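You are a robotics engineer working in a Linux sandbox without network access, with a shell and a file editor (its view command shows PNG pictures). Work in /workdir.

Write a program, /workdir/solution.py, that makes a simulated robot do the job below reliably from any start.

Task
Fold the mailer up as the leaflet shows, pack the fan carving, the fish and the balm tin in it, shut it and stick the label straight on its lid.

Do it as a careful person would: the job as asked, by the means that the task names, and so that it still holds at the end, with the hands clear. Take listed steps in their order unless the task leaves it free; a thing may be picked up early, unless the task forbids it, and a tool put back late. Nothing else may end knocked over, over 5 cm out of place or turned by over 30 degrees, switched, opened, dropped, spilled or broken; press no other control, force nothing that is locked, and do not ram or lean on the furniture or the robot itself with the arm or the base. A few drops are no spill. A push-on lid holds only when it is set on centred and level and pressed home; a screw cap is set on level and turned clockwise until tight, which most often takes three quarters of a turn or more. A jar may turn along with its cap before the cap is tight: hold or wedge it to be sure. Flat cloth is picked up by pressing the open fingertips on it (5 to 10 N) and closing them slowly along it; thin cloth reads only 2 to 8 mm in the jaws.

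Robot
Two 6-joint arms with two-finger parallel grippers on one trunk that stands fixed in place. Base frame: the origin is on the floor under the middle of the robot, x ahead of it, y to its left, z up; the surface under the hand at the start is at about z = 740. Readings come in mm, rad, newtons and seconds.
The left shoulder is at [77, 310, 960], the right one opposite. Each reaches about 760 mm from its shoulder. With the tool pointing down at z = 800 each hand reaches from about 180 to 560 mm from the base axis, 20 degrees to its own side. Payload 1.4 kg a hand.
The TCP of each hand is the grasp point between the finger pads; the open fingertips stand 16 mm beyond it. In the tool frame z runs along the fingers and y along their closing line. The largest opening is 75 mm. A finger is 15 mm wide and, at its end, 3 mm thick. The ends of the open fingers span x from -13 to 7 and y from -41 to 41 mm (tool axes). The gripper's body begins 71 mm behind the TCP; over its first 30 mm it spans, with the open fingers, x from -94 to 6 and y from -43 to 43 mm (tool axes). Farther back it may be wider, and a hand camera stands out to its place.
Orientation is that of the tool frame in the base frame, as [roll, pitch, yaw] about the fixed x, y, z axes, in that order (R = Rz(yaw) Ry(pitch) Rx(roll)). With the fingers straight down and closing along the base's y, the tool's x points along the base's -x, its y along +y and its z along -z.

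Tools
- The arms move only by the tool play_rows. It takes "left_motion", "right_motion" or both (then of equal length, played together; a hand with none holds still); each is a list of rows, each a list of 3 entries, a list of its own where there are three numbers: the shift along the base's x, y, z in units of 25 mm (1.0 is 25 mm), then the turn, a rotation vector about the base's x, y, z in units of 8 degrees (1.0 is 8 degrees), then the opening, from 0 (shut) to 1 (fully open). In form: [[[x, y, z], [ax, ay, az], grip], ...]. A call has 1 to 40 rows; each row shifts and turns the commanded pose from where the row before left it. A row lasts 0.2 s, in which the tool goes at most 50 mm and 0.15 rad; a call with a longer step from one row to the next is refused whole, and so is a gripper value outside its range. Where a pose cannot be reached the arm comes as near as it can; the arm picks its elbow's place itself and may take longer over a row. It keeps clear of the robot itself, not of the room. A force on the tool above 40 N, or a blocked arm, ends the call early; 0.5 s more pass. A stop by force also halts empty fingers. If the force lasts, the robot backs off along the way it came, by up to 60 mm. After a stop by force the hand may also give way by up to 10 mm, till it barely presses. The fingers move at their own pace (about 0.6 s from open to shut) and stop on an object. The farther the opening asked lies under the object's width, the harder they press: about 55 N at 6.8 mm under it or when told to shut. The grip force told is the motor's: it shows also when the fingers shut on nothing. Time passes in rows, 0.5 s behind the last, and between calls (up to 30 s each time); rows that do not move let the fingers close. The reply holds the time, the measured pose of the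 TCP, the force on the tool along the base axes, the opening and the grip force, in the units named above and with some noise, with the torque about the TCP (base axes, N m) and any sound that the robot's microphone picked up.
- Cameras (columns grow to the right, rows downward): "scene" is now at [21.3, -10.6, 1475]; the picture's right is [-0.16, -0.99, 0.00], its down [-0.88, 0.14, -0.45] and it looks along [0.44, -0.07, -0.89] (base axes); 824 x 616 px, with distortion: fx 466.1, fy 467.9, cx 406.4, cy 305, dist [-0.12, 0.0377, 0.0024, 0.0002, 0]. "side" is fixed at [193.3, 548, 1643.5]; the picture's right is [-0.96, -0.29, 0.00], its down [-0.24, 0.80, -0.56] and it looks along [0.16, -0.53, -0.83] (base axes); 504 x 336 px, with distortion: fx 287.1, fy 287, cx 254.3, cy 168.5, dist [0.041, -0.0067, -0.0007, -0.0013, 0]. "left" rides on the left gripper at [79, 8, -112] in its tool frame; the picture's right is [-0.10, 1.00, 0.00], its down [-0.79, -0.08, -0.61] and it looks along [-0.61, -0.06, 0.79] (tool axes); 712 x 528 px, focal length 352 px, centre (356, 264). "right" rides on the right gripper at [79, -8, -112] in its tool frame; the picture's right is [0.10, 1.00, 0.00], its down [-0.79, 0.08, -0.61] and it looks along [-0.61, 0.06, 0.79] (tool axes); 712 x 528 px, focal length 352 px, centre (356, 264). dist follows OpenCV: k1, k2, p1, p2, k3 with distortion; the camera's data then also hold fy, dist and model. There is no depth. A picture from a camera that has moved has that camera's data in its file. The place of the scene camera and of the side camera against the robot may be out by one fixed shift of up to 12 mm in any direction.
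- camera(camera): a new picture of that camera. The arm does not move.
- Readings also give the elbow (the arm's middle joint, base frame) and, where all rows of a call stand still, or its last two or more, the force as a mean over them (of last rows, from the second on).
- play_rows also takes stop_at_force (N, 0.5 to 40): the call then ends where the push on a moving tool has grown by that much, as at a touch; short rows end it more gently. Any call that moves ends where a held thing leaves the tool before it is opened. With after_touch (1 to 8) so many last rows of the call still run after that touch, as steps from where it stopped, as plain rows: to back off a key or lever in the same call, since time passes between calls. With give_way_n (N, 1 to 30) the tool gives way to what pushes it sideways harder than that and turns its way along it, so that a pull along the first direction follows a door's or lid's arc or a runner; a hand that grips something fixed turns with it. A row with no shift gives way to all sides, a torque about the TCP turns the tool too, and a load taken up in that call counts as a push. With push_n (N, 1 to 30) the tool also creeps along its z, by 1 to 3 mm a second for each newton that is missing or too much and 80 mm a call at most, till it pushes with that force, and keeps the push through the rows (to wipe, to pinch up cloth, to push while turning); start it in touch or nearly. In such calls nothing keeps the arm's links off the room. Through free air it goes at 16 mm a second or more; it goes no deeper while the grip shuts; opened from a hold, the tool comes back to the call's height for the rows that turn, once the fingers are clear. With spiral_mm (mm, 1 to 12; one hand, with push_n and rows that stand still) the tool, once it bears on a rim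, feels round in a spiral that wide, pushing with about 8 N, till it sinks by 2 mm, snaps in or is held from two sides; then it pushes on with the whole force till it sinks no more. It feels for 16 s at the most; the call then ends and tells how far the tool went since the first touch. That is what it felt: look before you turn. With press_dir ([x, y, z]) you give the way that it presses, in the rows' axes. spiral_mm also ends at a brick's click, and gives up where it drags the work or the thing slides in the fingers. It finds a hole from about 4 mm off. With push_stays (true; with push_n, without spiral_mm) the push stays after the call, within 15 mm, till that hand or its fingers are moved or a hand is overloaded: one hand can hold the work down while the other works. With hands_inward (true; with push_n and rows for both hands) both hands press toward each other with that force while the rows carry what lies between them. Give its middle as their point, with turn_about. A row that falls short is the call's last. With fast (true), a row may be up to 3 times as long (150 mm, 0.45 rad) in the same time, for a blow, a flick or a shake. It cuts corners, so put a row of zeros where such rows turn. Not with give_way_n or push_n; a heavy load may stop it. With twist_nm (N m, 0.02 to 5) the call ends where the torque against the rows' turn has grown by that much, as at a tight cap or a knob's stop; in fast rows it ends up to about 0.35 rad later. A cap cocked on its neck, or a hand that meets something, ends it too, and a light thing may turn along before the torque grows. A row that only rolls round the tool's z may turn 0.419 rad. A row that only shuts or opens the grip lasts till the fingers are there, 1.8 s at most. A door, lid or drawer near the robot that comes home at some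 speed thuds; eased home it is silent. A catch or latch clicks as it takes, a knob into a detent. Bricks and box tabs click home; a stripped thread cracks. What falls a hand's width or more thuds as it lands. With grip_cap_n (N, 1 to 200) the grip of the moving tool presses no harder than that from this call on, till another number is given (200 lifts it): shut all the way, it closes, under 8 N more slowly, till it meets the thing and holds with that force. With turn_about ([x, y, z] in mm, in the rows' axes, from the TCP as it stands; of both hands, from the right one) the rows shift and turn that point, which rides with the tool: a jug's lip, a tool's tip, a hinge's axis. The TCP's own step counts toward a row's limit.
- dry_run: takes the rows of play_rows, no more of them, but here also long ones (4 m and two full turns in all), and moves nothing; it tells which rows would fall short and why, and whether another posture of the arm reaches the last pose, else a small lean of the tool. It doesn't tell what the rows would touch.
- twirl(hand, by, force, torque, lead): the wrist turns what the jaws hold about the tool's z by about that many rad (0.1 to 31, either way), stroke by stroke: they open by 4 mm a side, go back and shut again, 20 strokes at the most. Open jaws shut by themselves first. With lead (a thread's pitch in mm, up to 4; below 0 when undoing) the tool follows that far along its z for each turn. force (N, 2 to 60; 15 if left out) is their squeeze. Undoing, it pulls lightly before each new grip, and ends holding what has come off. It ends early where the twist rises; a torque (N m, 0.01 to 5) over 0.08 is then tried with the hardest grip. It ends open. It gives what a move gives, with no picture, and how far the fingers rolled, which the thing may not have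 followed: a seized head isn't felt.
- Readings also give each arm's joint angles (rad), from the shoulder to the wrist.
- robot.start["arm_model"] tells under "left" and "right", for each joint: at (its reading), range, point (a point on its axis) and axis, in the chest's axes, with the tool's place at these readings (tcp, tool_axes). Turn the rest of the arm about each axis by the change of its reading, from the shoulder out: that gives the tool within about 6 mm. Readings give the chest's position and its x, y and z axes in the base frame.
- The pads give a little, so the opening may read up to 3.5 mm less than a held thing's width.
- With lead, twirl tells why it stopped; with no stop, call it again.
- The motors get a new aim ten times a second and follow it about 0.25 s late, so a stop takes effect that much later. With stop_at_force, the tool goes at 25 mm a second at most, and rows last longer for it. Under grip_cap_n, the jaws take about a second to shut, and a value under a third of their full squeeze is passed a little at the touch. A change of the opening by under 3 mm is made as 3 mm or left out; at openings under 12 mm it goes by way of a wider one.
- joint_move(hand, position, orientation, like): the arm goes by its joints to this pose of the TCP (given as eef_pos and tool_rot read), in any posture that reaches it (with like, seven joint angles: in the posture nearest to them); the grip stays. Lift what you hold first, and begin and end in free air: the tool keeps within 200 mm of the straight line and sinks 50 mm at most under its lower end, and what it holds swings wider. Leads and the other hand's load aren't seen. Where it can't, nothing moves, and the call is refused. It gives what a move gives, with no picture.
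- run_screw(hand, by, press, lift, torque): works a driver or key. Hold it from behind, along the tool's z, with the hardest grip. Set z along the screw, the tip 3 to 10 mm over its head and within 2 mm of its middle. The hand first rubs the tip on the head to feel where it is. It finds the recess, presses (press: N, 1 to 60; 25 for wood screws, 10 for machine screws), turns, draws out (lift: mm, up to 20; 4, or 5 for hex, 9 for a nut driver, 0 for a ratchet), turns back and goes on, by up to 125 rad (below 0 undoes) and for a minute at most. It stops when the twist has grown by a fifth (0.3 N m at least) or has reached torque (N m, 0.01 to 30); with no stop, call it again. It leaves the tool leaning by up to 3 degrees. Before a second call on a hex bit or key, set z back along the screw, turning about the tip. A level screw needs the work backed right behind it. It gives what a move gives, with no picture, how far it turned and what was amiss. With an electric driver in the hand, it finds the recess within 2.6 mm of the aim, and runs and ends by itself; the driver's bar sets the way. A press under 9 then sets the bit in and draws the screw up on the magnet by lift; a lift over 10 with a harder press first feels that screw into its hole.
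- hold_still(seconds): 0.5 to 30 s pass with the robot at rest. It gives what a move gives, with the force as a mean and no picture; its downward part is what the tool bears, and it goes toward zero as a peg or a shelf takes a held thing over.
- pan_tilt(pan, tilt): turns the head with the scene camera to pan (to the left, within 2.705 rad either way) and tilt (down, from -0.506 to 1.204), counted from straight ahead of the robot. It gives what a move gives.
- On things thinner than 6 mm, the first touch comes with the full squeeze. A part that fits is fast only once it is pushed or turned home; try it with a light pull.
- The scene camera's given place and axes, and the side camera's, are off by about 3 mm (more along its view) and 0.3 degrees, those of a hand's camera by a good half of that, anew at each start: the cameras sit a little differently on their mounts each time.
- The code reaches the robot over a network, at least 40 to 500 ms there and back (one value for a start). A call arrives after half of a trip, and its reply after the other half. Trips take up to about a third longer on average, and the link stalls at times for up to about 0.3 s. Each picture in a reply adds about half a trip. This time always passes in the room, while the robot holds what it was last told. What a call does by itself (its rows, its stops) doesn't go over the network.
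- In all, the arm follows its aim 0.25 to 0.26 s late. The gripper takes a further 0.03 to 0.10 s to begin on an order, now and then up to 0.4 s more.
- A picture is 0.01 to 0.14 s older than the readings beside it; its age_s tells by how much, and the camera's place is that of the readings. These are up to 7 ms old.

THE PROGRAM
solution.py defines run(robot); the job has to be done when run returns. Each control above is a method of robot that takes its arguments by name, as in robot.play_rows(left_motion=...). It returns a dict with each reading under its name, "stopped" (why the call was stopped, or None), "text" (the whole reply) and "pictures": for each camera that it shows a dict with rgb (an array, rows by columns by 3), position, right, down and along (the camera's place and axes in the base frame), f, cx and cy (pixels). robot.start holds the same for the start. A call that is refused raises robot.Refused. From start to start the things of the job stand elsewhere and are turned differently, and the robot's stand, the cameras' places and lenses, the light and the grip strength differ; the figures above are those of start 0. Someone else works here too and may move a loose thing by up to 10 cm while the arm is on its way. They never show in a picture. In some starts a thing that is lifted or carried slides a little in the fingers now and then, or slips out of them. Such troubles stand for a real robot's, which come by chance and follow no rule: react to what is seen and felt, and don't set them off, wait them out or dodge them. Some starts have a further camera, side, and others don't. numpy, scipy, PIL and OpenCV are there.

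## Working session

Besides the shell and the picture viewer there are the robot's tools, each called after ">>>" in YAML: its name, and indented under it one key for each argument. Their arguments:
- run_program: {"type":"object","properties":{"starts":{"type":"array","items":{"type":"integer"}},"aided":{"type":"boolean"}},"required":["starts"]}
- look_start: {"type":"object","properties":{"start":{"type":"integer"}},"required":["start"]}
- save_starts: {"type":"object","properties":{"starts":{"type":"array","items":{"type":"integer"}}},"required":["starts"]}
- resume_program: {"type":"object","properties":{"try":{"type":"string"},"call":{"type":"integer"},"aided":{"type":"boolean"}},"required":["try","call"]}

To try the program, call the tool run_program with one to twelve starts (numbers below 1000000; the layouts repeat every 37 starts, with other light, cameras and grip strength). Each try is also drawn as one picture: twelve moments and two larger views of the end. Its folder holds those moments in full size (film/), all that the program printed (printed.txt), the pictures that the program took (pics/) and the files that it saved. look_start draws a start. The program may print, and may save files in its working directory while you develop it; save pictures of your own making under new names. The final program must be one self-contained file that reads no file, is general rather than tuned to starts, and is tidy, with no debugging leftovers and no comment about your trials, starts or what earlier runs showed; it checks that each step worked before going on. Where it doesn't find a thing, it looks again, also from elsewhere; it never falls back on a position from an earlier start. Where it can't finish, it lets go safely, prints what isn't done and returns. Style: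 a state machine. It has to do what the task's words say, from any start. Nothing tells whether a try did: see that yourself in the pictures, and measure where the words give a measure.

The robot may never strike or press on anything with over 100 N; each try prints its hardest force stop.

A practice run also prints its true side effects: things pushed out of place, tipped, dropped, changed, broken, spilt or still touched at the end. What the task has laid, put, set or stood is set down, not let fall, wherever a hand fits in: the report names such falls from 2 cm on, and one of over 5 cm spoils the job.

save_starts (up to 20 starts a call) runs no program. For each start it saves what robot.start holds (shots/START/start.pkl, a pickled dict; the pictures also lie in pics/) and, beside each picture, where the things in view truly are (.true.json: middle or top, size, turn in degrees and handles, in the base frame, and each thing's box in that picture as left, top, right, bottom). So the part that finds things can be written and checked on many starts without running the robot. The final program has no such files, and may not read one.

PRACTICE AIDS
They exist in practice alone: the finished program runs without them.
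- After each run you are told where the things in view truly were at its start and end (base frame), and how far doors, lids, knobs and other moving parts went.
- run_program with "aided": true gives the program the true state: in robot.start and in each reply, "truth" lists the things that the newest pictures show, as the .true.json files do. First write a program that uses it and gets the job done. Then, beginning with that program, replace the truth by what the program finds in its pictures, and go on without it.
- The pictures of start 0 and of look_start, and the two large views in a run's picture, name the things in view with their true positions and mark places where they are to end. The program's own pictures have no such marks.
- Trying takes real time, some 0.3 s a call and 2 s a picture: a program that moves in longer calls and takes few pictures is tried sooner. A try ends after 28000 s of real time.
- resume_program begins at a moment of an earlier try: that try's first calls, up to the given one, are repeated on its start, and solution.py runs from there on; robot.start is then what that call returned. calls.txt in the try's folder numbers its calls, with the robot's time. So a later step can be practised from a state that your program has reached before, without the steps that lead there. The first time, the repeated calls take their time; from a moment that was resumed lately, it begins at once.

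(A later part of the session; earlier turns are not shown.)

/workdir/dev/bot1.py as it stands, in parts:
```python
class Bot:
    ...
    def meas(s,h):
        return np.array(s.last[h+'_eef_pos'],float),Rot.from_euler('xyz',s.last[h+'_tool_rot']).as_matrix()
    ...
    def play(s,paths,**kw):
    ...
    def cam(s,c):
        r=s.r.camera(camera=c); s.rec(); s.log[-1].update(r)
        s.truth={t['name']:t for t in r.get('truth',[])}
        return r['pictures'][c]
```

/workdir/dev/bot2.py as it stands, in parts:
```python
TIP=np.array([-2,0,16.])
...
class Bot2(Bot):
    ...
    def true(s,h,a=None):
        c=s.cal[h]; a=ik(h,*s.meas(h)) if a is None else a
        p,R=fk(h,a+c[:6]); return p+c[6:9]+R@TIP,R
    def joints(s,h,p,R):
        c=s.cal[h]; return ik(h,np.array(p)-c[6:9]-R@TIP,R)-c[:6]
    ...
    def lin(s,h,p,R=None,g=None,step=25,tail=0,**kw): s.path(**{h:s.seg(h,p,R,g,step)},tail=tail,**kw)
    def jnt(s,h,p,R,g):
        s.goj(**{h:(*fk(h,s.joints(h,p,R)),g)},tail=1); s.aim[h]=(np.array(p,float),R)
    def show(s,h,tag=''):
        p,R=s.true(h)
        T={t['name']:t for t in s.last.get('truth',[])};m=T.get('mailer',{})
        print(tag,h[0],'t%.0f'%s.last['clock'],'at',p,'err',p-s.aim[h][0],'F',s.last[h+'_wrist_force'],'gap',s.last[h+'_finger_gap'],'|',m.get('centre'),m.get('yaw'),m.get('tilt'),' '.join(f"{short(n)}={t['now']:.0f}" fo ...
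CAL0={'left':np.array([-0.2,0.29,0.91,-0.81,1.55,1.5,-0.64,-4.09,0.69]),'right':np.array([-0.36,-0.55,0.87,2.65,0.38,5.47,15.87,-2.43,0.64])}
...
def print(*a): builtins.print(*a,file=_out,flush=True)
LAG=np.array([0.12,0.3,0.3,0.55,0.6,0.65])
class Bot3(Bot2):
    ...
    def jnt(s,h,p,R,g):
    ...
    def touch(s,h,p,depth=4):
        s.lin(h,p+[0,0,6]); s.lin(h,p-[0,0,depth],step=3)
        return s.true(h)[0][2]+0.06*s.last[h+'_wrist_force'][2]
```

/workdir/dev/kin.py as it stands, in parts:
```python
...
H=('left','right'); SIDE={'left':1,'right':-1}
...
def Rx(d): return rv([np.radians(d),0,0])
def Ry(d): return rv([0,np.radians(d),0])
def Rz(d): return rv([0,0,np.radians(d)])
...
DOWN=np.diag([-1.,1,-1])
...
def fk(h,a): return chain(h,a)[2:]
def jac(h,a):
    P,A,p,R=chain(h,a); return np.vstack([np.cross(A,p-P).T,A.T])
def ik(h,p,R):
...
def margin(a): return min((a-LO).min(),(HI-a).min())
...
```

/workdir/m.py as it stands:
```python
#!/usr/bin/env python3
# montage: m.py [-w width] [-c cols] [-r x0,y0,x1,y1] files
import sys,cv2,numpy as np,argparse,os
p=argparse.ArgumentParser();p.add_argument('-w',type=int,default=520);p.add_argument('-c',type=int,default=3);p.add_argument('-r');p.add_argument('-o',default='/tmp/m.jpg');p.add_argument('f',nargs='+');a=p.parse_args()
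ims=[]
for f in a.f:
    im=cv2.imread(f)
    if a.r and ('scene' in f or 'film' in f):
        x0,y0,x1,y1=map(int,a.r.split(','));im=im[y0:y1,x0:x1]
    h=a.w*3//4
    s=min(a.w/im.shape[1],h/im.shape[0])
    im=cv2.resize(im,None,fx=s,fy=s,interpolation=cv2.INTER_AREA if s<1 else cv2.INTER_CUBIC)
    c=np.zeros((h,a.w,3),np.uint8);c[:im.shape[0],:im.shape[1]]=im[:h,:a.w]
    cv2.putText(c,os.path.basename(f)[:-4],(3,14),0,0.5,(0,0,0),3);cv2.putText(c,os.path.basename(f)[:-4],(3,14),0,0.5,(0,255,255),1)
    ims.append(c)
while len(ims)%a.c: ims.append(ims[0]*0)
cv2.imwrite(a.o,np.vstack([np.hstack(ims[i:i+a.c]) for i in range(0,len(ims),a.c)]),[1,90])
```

```bash
cd /workdir; cat > t9.py <<'E'
for f in 'kin'.split(): exec(open(f'dev/{f}.py').read())
X=[];Y=[];Z=[]
for run,n in (('006',200),('007',200),('008',52),('005',8)):
  for l in pickle.load(open(f'runs/{run}_start0/log.pkl','rb'))[:n] if run!='007' else []:
    if l['pictures']: continue
    for h in H[1:]:
        R=Rot.from_euler('xyz',l[h+'_tool_rot']).as_matrix()
        a=ik(h,l[h+'_eef_pos'],R);dq=np.radians(a-ik(h,*l['cmd'][h]))
        F=np.array(l[h+'_wrist_force'])
        J=jac(h,a);J[:3]/=1000;t=J.T@np.r_[F,l[h+'_moment']]
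        if np.linalg.norm(F)>9:
            X.append(dq);Y.append(t)
            print(np.degrees(dq).round(1).tolist(),t.round(1).tolist())
X=np.array(X);Y=np.array(Y)
print([1/np.polyfit(Y[:,j],X[:,j],1)[0] for j in range(6)])
E
python3 t9.py | tail -14
```

```text
[-0.5, -1.0, -0.5, 0.9, -4.9, -1.2] [-3.2, -6.6, -5.3, -0.3, -1.3, -0.2]
[-0.0, -0.8, -0.3, 1.6, -0.5, -0.4] [-0.7, -4.1, -2.3, 0.6, 0.1, 0.1]
[-0.3, -0.3, -0.4, 0.5, -3.5, -1.2] [-2.4, -3.4, -3.2, -0.6, -1.1, -0.3]
[0.0, -0.7, -0.4, 1.5, -0.6, -0.5] [-0.4, -4.1, -2.1, 0.6, -0.2, -0.0]
[-0.1, -0.4, -0.5, 2.3, -0.4, -0.1] [-0.7, -2.4, -0.7, 1.1, 0.2, 0.2]
[-0.6, -0.5, -0.3, 0.4, -2.7, -0.7] [-3.3, -3.3, -3.7, -0.8, -1.0, -0.2]
[-0.5, -0.5, 0.1, -2.1, -2.8, -0.8] [-2.9, -2.4, -3.1, -1.0, -1.0, -0.2]
[-0.3, -0.0, -0.1, -2.8, -3.3, -0.8] [-2.1, -0.6, -2.4, -1.8, -1.1, -0.4]
[-0.3, -0.8, -0.2, 1.8, 0.2, -0.4] [-1.0, -3.6, -1.9, 0.5, 0.3, -0.0]
[-0.5, -0.6, -0.3, 0.1, -2.4, -1.2] [-2.2, -3.1, -3.4, -0.8, -0.6, -0.0]
[0.1, -0.4, -0.5, 1.6, 0.2, -0.3] [-0.2, -2.7, -0.3, 1.0, 0.2, -0.1]
[0.1, -0.9, -0.8, 2.7, 0.3, -0.4] [-0.3, -6.4, -3.0, 0.8, 0.2, -0.1]
[0.1, -1.3, -0.9, 3.9, 0.5, -0.5] [-0.8, -9.1, -4.5, 0.8, 0.2, -0.2]
[np.float64(264.78327890852165), np.float64(418.2286481181661), np.float64(1194.378770354208), np.float64(33.311315957693786), np.float64(20.764536376098107), np.float64(38.32357664322693)]
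```

```bash
cd /workdir; cat >> dev/bot2.py <<'E'
KJ=np.array([350,350,400,30,22,20.])
class Bot4(Bot3):
    def __init__(s,robot,cal):
        super().__init__(robot,cal); s.F={h:np.zeros(3) for h in H}
    def path(s,left=None,right=None,tail=0,**kw):
        tg={h:t for h,t in zip(H,(left,right)) if t is not None}
        n=max(len(t) for t in tg.values())+tail;P={}
        for h,t in tg.items():
            t=t+t[-1:]*(n-len(t)); P[h]=[];worst=99
            for w in t:
                p,R,g=w[:3];F=np.array(w[3],float) if len(w)>3 else np.zeros(3)
                a=s.joints(h,p,R)
                if margin(a)<min(0,worst): worst=-99;print('LIMIT',h,a)
                s.lead[h]=np.clip(s.lead[h]+(a-s.des[h])*8,-LAG,LAG); s.des[h]=a
                tau=jac(h,a).T@np.r_[F,np.cross(R@TIP,F)]/1000
                P[h].append((*fk(h,a+s.lead[h]+np.degrees(tau/KJ)),g))
            s.aim[h]=(np.array(p,float),R);s.F[h]=F
        s.play(P,**kw)
        if s.last['stopped']:
            print('STOP',s.last['stopped'])
            for h in P: s.aim[h]=s.true(h); s.des[h]=ik(h,*s.meas(h)); s.lead[h]=np.zeros(6)
E
cat > dev/e3.py <<'E'
def run(robot):
    b=Bot4(robot,CAL0)
    C=np.array([294,-123,740.]);M=Rz(0.6)
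    W=lambda u,v,z:C+M@[u,v,z]
    R=M@Rx(25)@DOWN
    b.jnt('right',W(0,-265,30),R,0);b.cam('scene')
    RL=Rz(-70)@Ry(-25)@DOWN
    b.jnt('left',W(0,20,40),RL,0)
    b.lin('left',W(0,20,8))
    b.lin('left',W(0,20,-4),step=4);b.show('left')
    for name,u,hv,r in (('ear',90,95,57.5),('side',0,175,75)):
        R=Rx(40)@DOWN;o=-R@[0,-37.5,0]
        d=lambda a:np.array([0,-np.cos(np.radians(a)),np.sin(np.radians(a))])
        Hn=W(u,-hv,1.5)
        b.jnt('right',Hn+d(0)*(r+6)+[0,0,60]+o,R,1)
        z=b.touch('right',Hn+d(0)*(r+5)+o+[0,0,2]);o[2]=z-Hn[2];b.show('right','o'+str(o))
        b.path(right=[(Hn+d(0)*(r+5-i)+o,R,1,-d(0)*i*1.6) for i in range(6)]);b.show('right');b.cam('right')
        a0=0
        for a1 in (10,25,50):
            b.path(right=[(Hn+d(a)*r+o,R,1,-d(a)*8) for a in np.arange(a0+2.5,a1+.1,2.5)]);b.show('right',a1);a0=a1
        b.cam('right')
        b.lin('right',Hn+d(50)*(r+20)+o);b.show('right','free')
        b.lin('right',Hn+d(10)*(r+20)+o)
        b.lin('right',Hn+d(10)*(r-12)+o,step=8);b.show('right','under')
        a0=10
        for a1 in (90,120,150,165):
            b.path(right=[(Hn+d(a)*(r-12)+o,R,1) for a in np.arange(a0+5,a1+.1,5)]);b.show('right',a1)
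            if a1==150:b.cam('scene')
            a0=20 if a1<130 else 50
            b.path(right=[(Hn+d(a)*(r-12)+o,R,1) for a in np.arange(a1,a0-.1,-5)]);b.show('right','free')
            b.last=robot.hold_still(seconds=10);b.show('right','10s')
        b.lin('right',Hn+d(50)*(r+20)+o+[0,0,40])
    pickle.dump(b.log,open('log.pkl','wb'))
E
cat dev/kin.py dev/bot1.py dev/bot2.py dev/e3.py > solution.py
```

```text
(no output)
```

>>> run_program:
  starts: [0]
  aided: true

```text
start 0: the program ran to its end; ended at 221 s after 57 calls; force stops 0; side effects: parcel is still touched; picture: runs/009_start0/film.png
truly, at the start (base frame, mm): mailer middle [294.0, -123.0, 741.0], turned -89.0 degrees; fan carving middle [550.0, 215.0, 757.0], turned -90.0 degrees; mailer inside top [298.0, -123.0, 743.0], turned -89.0 degrees; fish middle [470.0, 216.0, 757.0], turned -90.0 degrees; balm tin middle [390.0, 215.0, 757.0], turned -90.0 degrees; label middle [463.0, -449.0, 815.0], turned -93.0 degrees; yellow duster middle [308.0, 366.0, 758.0], its own corners [[218.0, 404.0, 741.0], [199.0, 359.0, 741.0], [398.0, 365.0, 741.0], [348.0, 435.0, 743.0]], 31% lying open; mailer right back ear middle [392.0, -245.0, 741.0], turned to 0.0 degrees (shut 90.0, open 0.0); mailer right outer wall middle [295.0, -258.0, 741.0], turned to 0.0 degrees (shut 90.0, open 0.0); mailer back wall middle [392.0, -122.0, 741.0], turned to -0.0 degrees (shut 90.0, open 0.0); mailer right wall top middle [296.0, -298.0, 741.0], turned to 0.0 degrees (shut 90.0, open 0.0); mailer right inner wall middle [296.0, -337.0, 741.0], turned to 0.0 degrees (shut 90.0, open 0.0); mailer right front ear middle [198.0, -246.0, 741.0], turned to -0.0 degrees (shut 90.0,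 open 0.0); mailer right lid wing middle [490.0, -236.0, 741.0], turned to 0.0 degrees (shut 90.0, open 0.0); mailer front wall middle [196.0, -124.0, 741.0], turned to 0.0 degrees (shut 90.0, open 0.0); mailer lid middle [488.0, -121.0, 741.0], turned to -0.0 degrees (shut 90.0, open 0.0)
truly, at the end (base frame, mm): mailer middle [295.0, -126.0, 741.0], turned -89.0 degrees; fan carving middle [550.0, 215.0, 757.0], turned -90.0 degrees; mailer inside top [299.0, -126.0, 743.0], turned -89.0 degrees; fish middle [470.0, 216.0, 757.0], turned -90.0 degrees; balm tin middle [390.0, 215.0, 757.0], turned -90.0 degrees; label middle [463.0, -449.0, 815.0], turned -93.0 degrees; mailer front wall middle [198.0, -127.0, 741.0], turned to 0.0 degrees (shut 90.0, open 0.0); mailer left outer wall middle [294.0, 9.0, 742.0], turned to 0.0 degrees (shut 90.0, open 0.0); mailer back wall middle [393.0, -125.0, 741.0], turned to 0.0 degrees (shut 90.0, open 0.0); mailer left front ear middle [198.0, -4.0, 742.0], turned to 0.0 degrees (shut 90.0, open 0.0); mailer left back ear middle [391.0, -3.0, 742.0], turned to 0.0 degrees (shut 90.0, open 0.0); mailer left wall top middle [294.0, 49.0, 742.0], turned to -0.0 degrees (shut 90.0, open 0.0); mailer right inner wall middle [297.0, -340.0, 745.0], turned to 0.7 degrees (shut 90.0, open 0.0); mailer right wall top middle [297.0, -301.0, 742.0], turned to 4.5 degrees (shut 90.0, open 0.0); mailer right outer wall middle [297.0, -261.0, 742.0], turned to 0.0 degrees (shut 90.0, open 0.0); mailer right front ear middle [200.0, -250.0, 742.0], turned to 0.0 degrees (shut 90.0, open 0.0)
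truly, parts that move: mailer right back ear turns from 90 (shut) to 0 (open) degrees: 0 at the start, 0 to 0 on the way, 0 at the end; mailer right outer wall turns from 90 (shut) to 0 (open) degrees: 0 at the start, 0 to 4.9 on the way, 0 at the end; mailer back wall turns from 90 (shut) to 0 (open) degrees: -0 at the start, -0 to -0 on the way, 0 at the end; mailer right wall top turns from 90 (shut) to 0 (open) degrees: 0 at the start, 0 to 21.6 on the way, 4.5 at the end; mailer right inner wall turns from 90 (shut) to 0 (open) degrees: 0 at the start, 0 to 15.7 on the way, 0.7 at the end; mailer right front ear turns from 90 (shut) to 0 (open) degrees: -0 at the start, -0 to -0 on the way, 0 at the end; mailer right lid wing turns from 90 (shut) to 0 (open) degrees: 0 at the start, 0 to 0 on the way, -0 at the end; mailer front wall turns from 90 (shut) to 0 (open) degrees: 0 at the start, 0 to 0 on the way, 0 at the end
```

```bash
cd /workdir; cd $(ls -d runs/*|tail -1); cat out.txt | sed 's/gap.*|//; s/\.0//g; s/at \[[^]]*\]//; s/  */ /g'; /workdir/m.py -w 480 -c 3 -r 250,150,700,490 $(ls pics/*png | tail -n +6)
```

```text
 l t12 err [-3.4 1.4 6.5] F [-3, 5.6, 22.5] [294, -123, 741] -89 0 
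o[ 0. 28.7 26.2] r t17 err [-1.4 1.1 3.4] F [-1.9, -2.8, 11.6] [294, -123, 741] -89 0 
 r t20 err [-1. 3.1 1.6] F [2.6, -8.1, -1.2] [294, -123, 741] -89 0 
10 r t22 err [0.2 9.2 5.4] F [2.3, -1.4, -3.8] [294, -123, 741] -89 0 
25 r t24 err [0.1 8.8 3.9] F [4.5, -2.1, -1.4] [294, -123, 741] -89 0 
50 r t26 err [-3.6 5.6 0.4] F [3.6, -1.8, -3.1] [294, -123, 741] -89 0 
free r t28 err [ 2.2 -0.3 0.5] F [1.6, -0.2, -3.7] [294, -123, 741] -89 0 
under r t31 err [-2.4 0.1 -0.6] F [4.6, -2.3, -3.2] [294, -123, 741] -89 0 
90 r t35 err [-1.8 0.6 -0.6] F [4.1, -1.3, -3.3] [294, -123, 741] -89 0 
free r t39 err [ 1.9 -0.8 0.7] F [-3.6, 1.1, 2.5] [294, -123, 741] -89 0 
10s r t50 err [ 2.3 -0.8 -0.1] F [-2.5, 0.2, 2.2] [294, -124, 741] -89 0 
120 r t54 err [-2.1 0.3 -0.9] F [-0.3, -0.8, 2] [294, -124, 741] -89 0 
free r t60 err [ 2.5 -1.2 0.1] F [-3.3, 1.2, 2.1] [294, -124, 741] -89 0 
10s r t70 err [ 2.8 -1.4 -0.5] F [-1.7, 0.4, 2] [294, -124, 741] -89 0 
150 r t76 err [-1.5 -0.5 -0.9] F [-0.2, -1.2, 2.3] [294, -124, 741] -89 0 
free r t82 err [ 1.1 -1.6 0.6] F [-3.4, 2, 1.8] [294, -124, 741] -89 0 
10s r t93 err [ 1. -1.8 0.3] F [-1.3, 0.8, 1.2] [295, -124, 741] -89 0 
165 r t98 err [-1.1 -0.8 -1.1] F [-1.9, -1.6, 2.6] [295, -124, 741] -89 0 
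free r t104 err [ 1.4 -1.1 0.1] F [-4.8, 1.2, 1.7] [295, -124, 741] -89 0 
10s r t115 err [ 1.7 -1.5 -0.2] F [-2.5, 0.1, 1.8] [295, -125, 741] -89 0 
o[ 0. 28.7 28. ] r t122 err [-1.4 1. 4.9] F [2.3, -6, 16.4] [295, -125, 741] -89 0 
 r t124 err [-2. 2.3 2. ] F [0.6, -8.3, 0.3] [295, -125, 741] -90 0 
10 r t126 err [-1.2 2. 1.8] F [0.4, -6.2, -2] [295, -125, 741] -89 0 Ri=3 Rt=3 Ro=2
25 r t128 err [-1.6 -0.5 -2. ] F [2.7, -5.8, -3] [295, -125, 741] -89 0 Ri=6 Rt=6 Ro=5
50 r t131 err [-2.1 -5.1 -5.4] F [1.7, -7.1, -0.4] [295, -125, 741] -89 0 Ri=16 Rt=21 Ro=3
free r t133 err [ 2.5 -3.2 -2.7] F [1, 0.4, -2.8] [295, -125, 741] -89 0 Ri=1 Rt=4
under r t136 err [-1.1 0.6 0.6] F [3, -3.2, -2.5] [295, -125, 741] -89 0 Ri=1 Rt=4
90 r t140 err [-0.8 -0.4 -0.5] F [3.7, -3.2, -1.5] [295, -125, 741] -89 0 Rt=4 Ri=1
free r t144 err [ 1.5 -1.5 0.1] F [-2.7, 2.5, 1.8] [295, -125, 741] -89 0 Ri=1 Rt=4
10s r t154 err [ 2. -2. -0.3] F [-0.9, 0.9, 2.7] [295, -125, 741] -89 0 Ri=1 Rt=4
120 r t159 err [-0.8 -0.9 -0.3] F [-0.7, -0.5, 2.3] [295, -125, 741] -89 0 Rt=4 Ri=1
free r t164 err [ 1.9 -1.8 -0.4] F [-3, 3.1, 1.7] [295, -125, 741] -89 0 Ri=1 Rt=4
10s r t175 err [ 2.2 -2.5 -0.9] F [-0.2, 1.2, 1.2] [295, -125, 741] -89 0 Ri=1 Rt=4
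150 r t181 err [-1.9 -1.2 -0.9] F [-0.5, -1.3, 2] [295, -125, 741] -89 0 Rt=4 Ri=1
free r t187 err [ 1.3 -1.4 -0.7] F [-2.6, 3.8, 1.7] [295, -126, 741] -89 0 Ri=1 Rt=4
10s r t197 err [ 1.6 -1.9 -1. ] F [-1, 1.9, 1] [295, -126, 741] -89 0 Ri=1 Rt=4
165 r t203 err [-2. -1.6 -1. ] F [-1.9, 0.5, 2] [295, -126, 741] -89 0 Rt=4 Ri=1
free r t209 err [ 2.2 -2. -1.3] F [-2.9, 2.1, 1.1] [295, -126, 741] -89 0 Ri=1 Rt=4
10s r t219 err [ 2.4 -2.5 -1.5] F [-1.6, 1.7, 0.9] [295, -126, 741] -89 0 Ri=1 Rt=4
```

```bash
cd /workdir; cat > dev/e3.py <<'E'
def run(robot):
    b=Bot4(robot,CAL0)
    C=np.array([294,-123,740.]);M=Rz(0.6)
    W=lambda u,v,z:C+M@[u,v,z]
    R=M@Rx(25)@DOWN
    b.jnt('right',W(0,-265,30),R,0);b.cam('scene')
    RL=Rz(-70)@Ry(-25)@DOWN
    b.jnt('left',W(0,20,40),RL,0)
    b.lin('left',W(0,20,8))
    b.lin('left',W(0,20,-4),step=4);b.show('left')
    Z=np.array([0,0,1.])
    for tilt,u,hv,r,top in ((5,90,95,57.5,10),(12,90,95,57.5,10),(20,90,95,57.5,10),(30,90,95,57.5,10),(12,90,95,57.5,90),(12,206,87.3,63.5,90)):
        print('---',tilt)
        g=0.6;R=Rx(tilt)@DOWN;o=-R@[0,-37.5*g,0]
        d=lambda a:np.array([0,-np.cos(np.radians(a)),np.sin(np.radians(a))])
        Hn=W(u,-hv,1.5)
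        b.jnt('right',Hn+d(0)*(r+6)+[0,0,40]+o,R,g)
        z=b.touch('right',Hn+d(0)*(r+5)+o+[0,0,2]);print(z-Hn[2]-o[2]+1.5);o[2]=z-Hn[2]
        b.path(right=[(Hn+d(0)*(r+5-i)+o,R,g,-d(0)*i*2.2-Z*3) for i in range(6)]);b.show('right')
        a0=0
        for a1 in (10,30,60,90):
            if a1>top: break
            b.path(right=[(Hn+d(a)*r+o,R,g,-d(a)*8) for a in np.arange(a0+2.5,a1+.1,2.5)]);b.show('right',a1);a0=a1
        if top<20:
            b.lin('right',Hn+d(10)*(r+10)+o);continue
        b.cam('right')
        b.lin('right',Hn+d(90)*(r+20)+o);b.show('right','free')
        b.last=robot.hold_still(seconds=10);b.show('right','10s')
        R=Rx(30)@DOWN;o=Z*0
        b.lin('right',Hn+d(40)*(r+35)+o,R,0)
        b.lin('right',Hn+d(10)*(r+20)+o)
        b.lin('right',Hn+d(10)*(r-12)+o,step=8);b.show('right','under')
        a0=10
        for a1 in (120,150,165):
            b.path(right=[(Hn+d(a)*(r-12)+o,R,0) for a in np.arange(a0+5,a1+.1,5)]);b.show('right',a1)
            if a1==150:b.cam('scene')
            a0=20
            b.path(right=[(Hn+d(a)*(r-12)+o,R,0) for a in np.arange(a1,a0-.1,-10)]);b.show('right','free')
            b.last=robot.hold_still(seconds=10);b.show('right','10s')
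        b.lin('right',Hn+d(20)*(r+20)+o+[0,0,60])
    pickle.dump(b.log,open('log.pkl','wb'))
E
cat dev/kin.py dev/bot1.py dev/bot2.py dev/e3.py > solution.py
```

```text
(no output)
```

>>> run_program:
  starts: [0]
  aided: true

```text
start 0: the program ran to its end; ended at 246 s after 79 calls; force stops 0; side effects: parcel is still touched; picture: runs/010_start0/film.png
truly, at the start (base frame, mm): mailer middle [294.0, -123.0, 741.0], turned -89.0 degrees; fan carving middle [550.0, 215.0, 757.0], turned -90.0 degrees; mailer inside top [298.0, -123.0, 743.0], turned -89.0 degrees; fish middle [470.0, 216.0, 757.0], turned -90.0 degrees; balm tin middle [390.0, 215.0, 757.0], turned -90.0 degrees; label middle [463.0, -449.0, 815.0], turned -93.0 degrees; yellow duster middle [308.0, 366.0, 758.0], its own corners [[218.0, 404.0, 741.0], [199.0, 359.0, 741.0], [398.0, 365.0, 741.0], [348.0, 435.0, 743.0]], 31% lying open; mailer right back ear middle [392.0, -245.0, 741.0], turned to 0.0 degrees (shut 90.0, open 0.0); mailer right outer wall middle [295.0, -258.0, 741.0], turned to 0.0 degrees (shut 90.0, open 0.0); mailer back wall middle [392.0, -122.0, 741.0], turned to -0.0 degrees (shut 90.0, open 0.0); mailer right wall top middle [296.0, -298.0, 741.0], turned to 0.0 degrees (shut 90.0, open 0.0); mailer right inner wall middle [296.0, -337.0, 741.0], turned to 0.0 degrees (shut 90.0, open 0.0); mailer right front ear middle [198.0, -246.0, 741.0], turned to -0.0 degrees (shut 90.0, open 0.0); mailer right lid wing middle [490.0, -236.0, 741.0], turned to 0.0 degrees (shut 90.0, open 0.0); mailer front wall middle [196.0, -124.0, 741.0], turned to 0.0 degrees (shut 90.0, open 0.0); mailer lid middle [488.0, -121.0, 741.0], turned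 to -0.0 degrees (shut 90.0, open 0.0)
truly, at the end (base frame, mm): mailer middle [297.0, -127.0, 741.0], turned -88.0 degrees; fan carving middle [550.0, 215.0, 757.0], turned -90.0 degrees; mailer inside top [301.0, -126.0, 743.0], turned -88.0 degrees; fish middle [470.0, 216.0, 757.0], turned -90.0 degrees; balm tin middle [390.0, 215.0, 757.0], turned -90.0 degrees; label middle [463.0, -449.0, 815.0], turned -93.0 degrees; mailer front wall middle [199.0, -130.0, 742.0], turned to 0.1 degrees (shut 90.0, open 0.0); mailer left outer wall middle [293.0, 8.0, 742.0], turned to 0.0 degrees (shut 90.0, open 0.0); mailer back wall middle [395.0, -123.0, 741.0], turned to 0.0 degrees (shut 90.0, open 0.0); mailer right lid wing middle [495.0, -235.0, 742.0], turned to 1.1 degrees (shut 90.0, open 0.0); mailer left front ear middle [196.0, -7.0, 742.0], turned to 0.0 degrees (shut 90.0, open 0.0); mailer left back ear middle [390.0, -1.0, 742.0], turned to 0.0 degrees (shut 90.0, open 0.0); mailer left wall top middle [291.0, 48.0, 742.0], turned to -0.0 degrees (shut 90.0, open 0.0); mailer right back ear middle [396.0, -218.0, 769.0], turned to 91.6 degrees (shut 90.0, open 0.0); label feeder middle [501.0, -451.0, 777.0], turned -93.0 degrees; mailer right outer wall middle [301.0, -261.0, 741.0], turned to 0.0 degrees (shut 90.0, open 0.0)
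truly, parts that move: mailer right back ear turns from 90 (shut) to 0 (open) degrees: 0 at the start, 0 to 170.3 on the way, 91.6 at the end; mailer right outer wall turns from 90 (shut) to 0 (open) degrees: 0 at the start, 0 to 0 on the way, 0 at the end; mailer back wall turns from 90 (shut) to 0 (open) degrees: -0 at the start, -0 to -0 on the way, 0 at the end; mailer right wall top turns from 90 (shut) to 0 (open) degrees: 0 at the start, 0 to 0 on the way, -0 at the end; mailer right inner wall turns from 90 (shut) to 0 (open) degrees: 0 at the start, 0 to 0 on the way, -0 at the end; mailer right front ear turns from 90 (shut) to 0 (open) degrees: -0 at the start, -0 to -0 on the way, 0 at the end; mailer right lid wing turns from 90 (shut) to 0 (open) degrees: 0 at the start, 0 to 1.2 on the way, 1.1 at the end; mailer front wall turns from 90 (shut) to 0 (open) degrees: 0 at the start, 0 to 0.1 on the way, 0.1 at the end
```

```bash
cd /workdir; cd $(ls -d runs/*|tail -1); cat out.txt | sed 's/gap.*| .*\] -[0-9.]* 0//; s/\.0//g; s/at \[[^]]*\]//; s/  */ /g'; /workdir/m.py -w 480 -c 3 -r 250,150,700,490 $(ls pics/*png | tail -n +6)
```

```text
 l t12 err [-3.6 1.9 6.6] F [-2.9, 5.1, 22] 
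--- 5
2.290490777438582
 r t20 err [1. 4.1 1.3] F [-1.5, -6.6, 3.7] 
10 r t21 err [ 1.4 11.7 0.8] F [0.8, -0.8, -3.1] Rbe=1
--- 12
2.5310433724759944
 r t29 err [0.8 4.2 1.5] F [4.4, -6.7, 0.5] 
10 r t30 err [ 1.2 11.9 2.6] F [1, -0.6, -3.4] 
--- 20
2.8023051087464372
 r t38 err [0.2 3.6 0.9] F [4.5, -7.4, 2.9] 
10 r t40 err [ 0.6 10.5 3.1] F [1.4, -0.7, -2.9] 
--- 30
3.642202494335381
 r t47 err [-0.5 3.5 1.3] F [3.8, -9.3, 2] 
10 r t49 err [-0.1 11.3 4.7] F [0.3, -1.1, -2.8] Rbe=1
--- 12
2.416665782123448
 r t57 err [0.5 3.1 1. ] F [3, -5.6, 1.5] Rbe=1
10 r t59 err [0.3 2.3 0.2] F [0.6, -3.2, -3.8] Rbe=10
30 r t61 err [0.3 1.9 0.1] F [-0.1, -3.9, -2.4] Rbe=30
60 r t64 err [ 0.5 1.3 -1. ] F [0.1, -1.8, -1.7] Rbe=60
90 r t68 err [-0. -5.6 -3.2] F [-6, -2.7, 0.3] Rbe=84
free r t69 err [ 5.8 -2.5 0.2] F [1.3, -0.3, -1.7] Rbe=42
10s r t80 err [ 3.4 -2.5 1.3] F [1.7, -0.1, -1] Rbe=42
under r t84 err [ 0. 0.8 -0.2] F [3.5, -1.6, -2.3] Rbe=42
120 r t90 err [-0.2 -0.5 -0.7] F [-0.3, -1.6, 2.2] Rbe=123
free r t93 err [ 3.2 -0.8 1. ] F [-2.3, 0.6, 1.9] Rbe=63
10s r t104 err [ 4. -1.1 0.5] F [-1.3, 0.9, 0.9] Rbe=63
150 r t110 err [-0.5 -1. -0.6] F [-5.4, -1.4, 2.9] Rbe=154
free r t114 err [ 4.3 -1.2 0.8] F [-0.3, 0.6, 3.1] Rbe=82
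10s r t125 err [ 4.6 -1.4 -0.1] F [0.1, 1.1, 1.2] Rbe=82
165 r t131 err [-0.1 -1. -0.8] F [-1.4, -0.9, 3.1] Rbe=170
free r t135 err [ 4. -0.5 0.2] F [-3.7, 1.1, 2.1] Rbe=92
10s r t146 err [ 4.7 -1.2 -0.4] F [-2.1, 0.8, 1.5] Rbe=92
--- 12
2.364017437491941
 r t155 err [3.5 3.6 1.7] F [-2.7, -4.9, -0.5] Rbe=92
10 r t157 err [ 3. 13.3 2.3] F [2.2, -0.9, -2.9] Rw=1 Rbe=92
30 r t159 err [ 2. 12. -0.4] F [0.9, 0.8, -3.1] Rw=1 Rbe=92
60 r t162 err [ 2.4 6.5 -2.7] F [0, -0.4, -2.4] Rw=1 Rbe=92
90 r t166 err [ 2.2 -3. -5.5] F [-8.3, -2.2, 0.3] Rw=1 Rbe=92
free r t167 err [ 6. -0.7 -0.5] F [1.7, 0.7, -1.9] Rw=1 Rbe=92
10s r t178 err [ 3.6 -0.9 1.3] F [2.2, 0.3, -1] Rw=1 Rbe=92
under r t183 err [ 1.1 0.8 -1.3] F [6.8, -1.7, -3.2] Rw=1 Rbe=92
120 r t188 err [ 1.9 0.8 -1.1] F [-5.1, -0.1, 1.1] Rw=1 Rbe=92
free r t191 err [ 5.3 -0.3 0.4] F [-7.9, 1.9, 1] Rw=1 Rbe=92
10s r t202 err [ 6.1 -1. -0.1] F [-2.1, 1.1, 1.3] Rw=1 Rbe=92
150 r t208 err [ 2.8 -0.2 -0.5] F [-1.3, -0.2, 2.1] Rw=1 Rbe=92
free r t212 err [ 4.7 -1.7 0.8] F [-6.9, 2.4, 1.3] Rw=1 Rbe=92
10s r t223 err [ 5.7 -1.8 0.1] F [-3.9, 1, 1.7] Rw=1 Rbe=92
165 r t229 err [ 2.8 -0.6 -0.4] F [-0.8, -0.4, 2.4] Rw=1 Rbe=92
free r t233 err [ 6. -1.3 -0.1] F [-3.2, 0.7, 3.2] Rw=1 Rbe=92
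10s r t244 err [ 6.3 -1.8 -1.1] F [-3.1, 0.5, 2.2] Rw=1 Rbe=92
```

```bash
cd /workdir; cat >> dev/bot2.py <<'E'
PIV={'mailer':(0,0),'mailer right outer wall':(0,-98.3),'mailer left outer wall':(0,98.3),'mailer back wall':(61.5,0),'mailer front wall':(-61.5,0)}
def true_pose(b):
    T={t['name']:t for t in b.last['truth']}
    A=np.array([complex(*v) for n,v in PIV.items() if n in T]);B=np.array([complex(*T[n].get('pivot',T[n]['centre'])[:2]) for n in PIV if n in T])
    r=((B-B.mean())*np.conj(A-A.mean())).sum()+3000*np.exp(1j*np.radians(T['mailer']['yaw']+90));r/=abs(r);c=B.mean()-r*A.mean()
    return np.array([c.real,c.imag,740]),Rz(np.degrees(np.angle(r)))
E
cat > dev/e3.py <<'E'
def run(robot):
    b=Bot4(robot,CAL0)
    C=np.array([294,-123,740.]);M=Rz(0.6)
    W=lambda u,v,z:C+M@[u,v,z]
    R=M@Rx(25)@DOWN
    b.jnt('right',W(0,-265,30),R,0);b.cam('scene')
    RL=Rz(-70)@Ry(-25)@DOWN
    b.jnt('left',W(90,20,40),RL,1)
    b.lin('left',W(90,20,8))
    b.lin('left',W(90,20,-2),step=4);b.show('left')
    Z=np.array([0,0,1.]);rng=np.random.default_rng(1)
    u,hv,r=90,95,57.5
    for k in range(40):
        tilt=[3,10,17,25][k%4];zo=[-0.5,-1.2,-2,-3,-4][k%5];F=[9,14][k//20]
        C,M=true_pose(b)
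        g=0.6;R=M@Rx(tilt)@DOWN;o=-R@[0,-37.5*g,0]
        d=lambda a:M@[0,-np.cos(np.radians(a)),np.sin(np.radians(a))]
        Hn=W(u,-hv,1.5)
        b.lin('right',Hn+d(0)*(r+6)+[0,0,12]+o,R,g)
        if k==0:b.cam('right')
        z=b.touch('right',Hn+d(0)*(r+5)+o+[0,0,2]);zz=z-o[2]-740;o[2]=z-Hn[2]
        b.path(right=[(Hn+d(0)*(r+5-i)+o+Z*zo,R,g,-d(0)*i*F/5) for i in range(6)])
        e=b.true('right')[0]-(Hn+d(0)*r+o);f=b.last['right_wrist_force']
        b.path(right=[(Hn+d(a)*r+o,R,g,-d(a)*8) for a in np.arange(0,10.1,2.5)])
        e2=b.true('right')[0]-b.aim['right'][0]
        print(tilt,zo,F,'z%.1f'%zz,e[1:],f[1:],e2[1].round(1),[round(t['now']) for t in b.last['truth'] if t['name']=='mailer right back ear'])
        b.lin('right',Hn+d(10)*(r+10)+o)
    pickle.dump(b.log,open('log.pkl','wb'))
E
cat dev/kin.py dev/bot1.py dev/bot2.py dev/e3.py > solution.py
```

```text
(no output)
```

>>> run_program:
  starts: [0]
  aided: true

```text
start 0: the program ran to its end; ended at 374 s after 246 calls; force stops 0; side effects: parcel is still touched; parcel back is still touched; picture: runs/011_start0/film.png
truly, at the start (base frame, mm): mailer middle [294.0, -123.0, 741.0], turned -89.0 degrees; fan carving middle [550.0, 215.0, 757.0], turned -90.0 degrees; mailer inside top [298.0, -123.0, 743.0], turned -89.0 degrees; fish middle [470.0, 216.0, 757.0], turned -90.0 degrees; balm tin middle [390.0, 215.0, 757.0], turned -90.0 degrees; label middle [463.0, -449.0, 815.0], turned -93.0 degrees; yellow duster middle [308.0, 366.0, 758.0], its own corners [[218.0, 404.0, 741.0], [199.0, 359.0, 741.0], [398.0, 365.0, 741.0], [348.0, 435.0, 743.0]], 31% lying open; mailer right back ear middle [392.0, -245.0, 741.0], turned to 0.0 degrees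 (shut 90.0, open 0.0); mailer right outer wall middle [295.0, -258.0, 741.0], turned to 0.0 degrees (shut 90.0, open 0.0); mailer back wall middle [392.0, -122.0, 741.0], turned to -0.0 degrees (shut 90.0, open 0.0); mailer right wall top middle [296.0, -298.0, 741.0], turned to 0.0 degrees (shut 90.0, open 0.0); mailer right inner wall middle [296.0, -337.0, 741.0], turned to 0.0 degrees (shut 90.0, open 0.0); mailer right front ear middle [198.0, -246.0, 741.0], turned to -0.0 degrees (shut 90.0, open 0.0); mailer right lid wing middle [490.0, -236.0, 741.0], turned to 0.0 degrees (shut 90.0, open 0.0); mailer front wall middle [196.0, -124.0, 741.0], turned to 0.0 degrees (shut 90.0, open 0.0); mailer lid middle [488.0, -121.0, 741.0], turned to -0.0 degrees (shut 90.0, open 0.0)
truly, at the end (base frame, mm): mailer middle [296.0, -124.0, 741.0], turned -90.0 degrees; fan carving middle [550.0, 215.0, 757.0], turned -90.0 degrees; mailer inside top [300.0, -124.0, 743.0], turned -90.0 degrees; fish middle [470.0, 216.0, 757.0], turned -90.0 degrees; balm tin middle [390.0, 215.0, 757.0], turned -90.0 degrees; label middle [463.0, -449.0, 815.0], turned -93.0 degrees; mailer back wall middle [394.0, -123.0, 741.0], turned to -0.0 degrees (shut 90.0, open 0.0); mailer right back ear middle [393.0, -246.0, 742.0], turned to 1.0 degrees (shut 90.0, open 0.0); mailer left back ear middle [391.0, 0.0, 742.0], turned to 0.1 degrees (shut 90.0, open 0.0); mailer right outer wall middle [297.0, -259.0, 742.0], turned to -0.0 degrees (shut 90.0, open 0.0); mailer right wall top middle [297.0, -299.0, 742.0], turned to -0.0 degrees (shut 90.0, open 0.0); mailer lid middle [490.0, -122.0, 741.0], turned to 0.0 degrees (shut 90.0, open 0.0); mailer right lid wing middle [491.0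, -237.0, 742.0], turned to 0.1 degrees (shut 90.0, open 0.0); mailer right inner wall middle [297.0, -338.0, 742.0], turned to 0.0 degrees (shut 90.0, open 0.0); mailer left outer wall middle [295.0, 11.0, 742.0], turned to 0.0 degrees (shut 90.0, open 0.0); mailer left lid wing middle [489.0, -8.0, 742.0], turned to 0.1 degrees (shut 90.0, open 0.0)
truly, parts that move: mailer right back ear turns from 90 (shut) to 0 (open) degrees: 0 at the start, 0 to 12.2 on the way, 1 at the end; mailer right outer wall turns from 90 (shut) to 0 (open) degrees: 0 at the start, 0 to 0 on the way, -0 at the end; mailer back wall turns from 90 (shut) to 0 (open) degrees: -0 at the start, -0 to -0 on the way, -0 at the end; mailer right wall top turns from 90 (shut) to 0 (open) degrees: 0 at the start, 0 to 0 on the way, -0 at the end; mailer right inner wall turns from 90 (shut) to 0 (open) degrees: 0 at the start, 0 to 0 on the way, 0 at the end; mailer right front ear turns from 90 (shut) to 0 (open) degrees: -0 at the start, -0 to -0 on the way, -0 at the end; mailer right lid wing turns from 90 (shut) to 0 (open) degrees: 0 at the start, 0 to 0.1 on the way, 0.1 at the end; mailer front wall turns from 90 (shut) to 0 (open) degrees: 0 at the start, 0 to 0 on the way, 0 at the end
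```

```bash
cd /workdir; cd $(ls -d runs/*|tail -1); cat out.txt | sed 's/  */ /g' | sort -k3,3n -k2,2n -k1,1n
```

```text
 l t12 at [ 379.9 -101.5 742.1] err [-3.9 0.5 4.1] F [-4.1, 4.5, 12.4] gap 75.0 | [294.0, -123.0, 741.0] -89.0 0 
3 -4 9 z2.0 [-1.9 -0.1] [-8.2, 12.5] 3.2 [9]
10 -4 9 z2.5 [-1.9 -0.9] [-7.9, 14.3] 3.6 [9]
17 -4 9 z2.7 [-1.5 -0.4] [-11.0, 9.4] 13.6 [1]
25 -4 9 z3.3 [3.7 0.6] [-7.4, 3.3] 12.3 [1]
3 -3 9 z2.2 [ 3. -0.4] [-5.4, 8.1] 2.9 [9]
10 -3 9 z2.6 [ 0.4 -0.5] [-7.5, 8.4] 3.7 [10]
17 -3 9 z2.7 [3.5 0.6] [-5.9, 4.8] 13.0 [1]
25 -3 9 z3.2 [4. 0.6] [-6.4, 4.3] 12.2 [1]
3 -2 9 z2.2 [3.7 0.4] [-4.6, 3.3] 3.3 [10]
10 -2 9 z2.5 [3.6 1. ] [-5.7, 1.2] 3.3 [11]
17 -2 9 z2.8 [3.5 0.6] [-6.2, 4.0] 4.7 [0]
25 -2 9 z3.3 [3.6 0.8] [-6.6, 3.4] 12.5 [1]
3 -1.2 9 z2.1 [3.4 1.2] [-4.5, 2.5] 12.0 [1]
10 -1.2 9 z2.6 [3.5 0.8] [-6.0, -0.5] 3.2 [9]
17 -1.2 9 z2.7 [3.8 1. ] [-5.9, 2.7] 12.8 [1]
25 -1.2 9 z3.1 [3.7 1.4] [-6.1, 0.6] 12.1 [1]
3 -0.5 9 z2.1 [3.1 1.3] [-5.2, 3.4] 3.0 [8]
10 -0.5 9 z2.6 [4. 1.8] [-6.3, -0.2] 11.2 [0]
17 -0.5 9 z2.7 [4. 1.1] [-6.2, -1.5] 13.0 [1]
25 -0.5 9 z3.2 [3.8 1.6] [-6.5, -1.1] 12.0 [1]
3 -4 14 z2.6 [ 4.6 -0.1] [-8.3, 5.1] 3.3 [11]
10 -4 14 z2.4 [ 4.8 -0.1] [-9.1, 9.8] 3.3 [11]
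17 -4 14 z3.1 [5. 0.7] [-10.4, 5.2] 13.2 [0]
25 -4 14 z3.6 [5. 1.2] [-9.9, 1.0] 12.7 [1]
3 -3 14 z2.3 [4.2 0.1] [-7.4, 3.9] 3.0 [12]
10 -3 14 z2.5 [4.9 0.3] [-9.7, 7.0] 3.8 [12]
17 -3 14 z3.1 [5.2 1. ] [-8.4, 0.6] 14.2 [1]
25 -3 14 z3.3 [4.8 1.1] [-9.7, 1.6] 11.8 [1]
3 -2 14 z2.2 [4.6 1.2] [-8.0, 0.5] 12.0 [1]
10 -2 14 z2.9 [5.3 2.5] [-8.7, -0.5] 14.0 [0]
17 -2 14 z2.8 [4.9 1.2] [-9.2, 1.0] 13.4 [1]
25 -2 14 z3.4 [4.5 1.6] [-9.5, 0.5] 12.0 [1]
3 -1.2 14 z2.5 [5.1 1.9] [-8.5, 0.8] 11.6 [1]
10 -1.2 14 z2.6 [5. 2.] [-7.4, -3.7] 3.4 [11]
17 -1.2 14 z2.9 [5. 1.8] [-9.2, -2.7] 12.9 [1]
25 -1.2 14 z3.4 [4.7 1.8] [-10.1, -0.9] 12.0 [1]
3 -0.5 14 z2.2 [4.5 2.6] [-8.0, 2.7] 11.4 [1]
10 -0.5 14 z2.7 [25.6 7.2] [-1.2, -2.0] 18.8 [0]
17 -0.5 14 z3.1 [4.7 2. ] [-8.1, -1.9] 13.7 [1]
25 -0.5 14 z3.3 [21.3 10.5] [0.3, -0.8] 16.1 [0]
```

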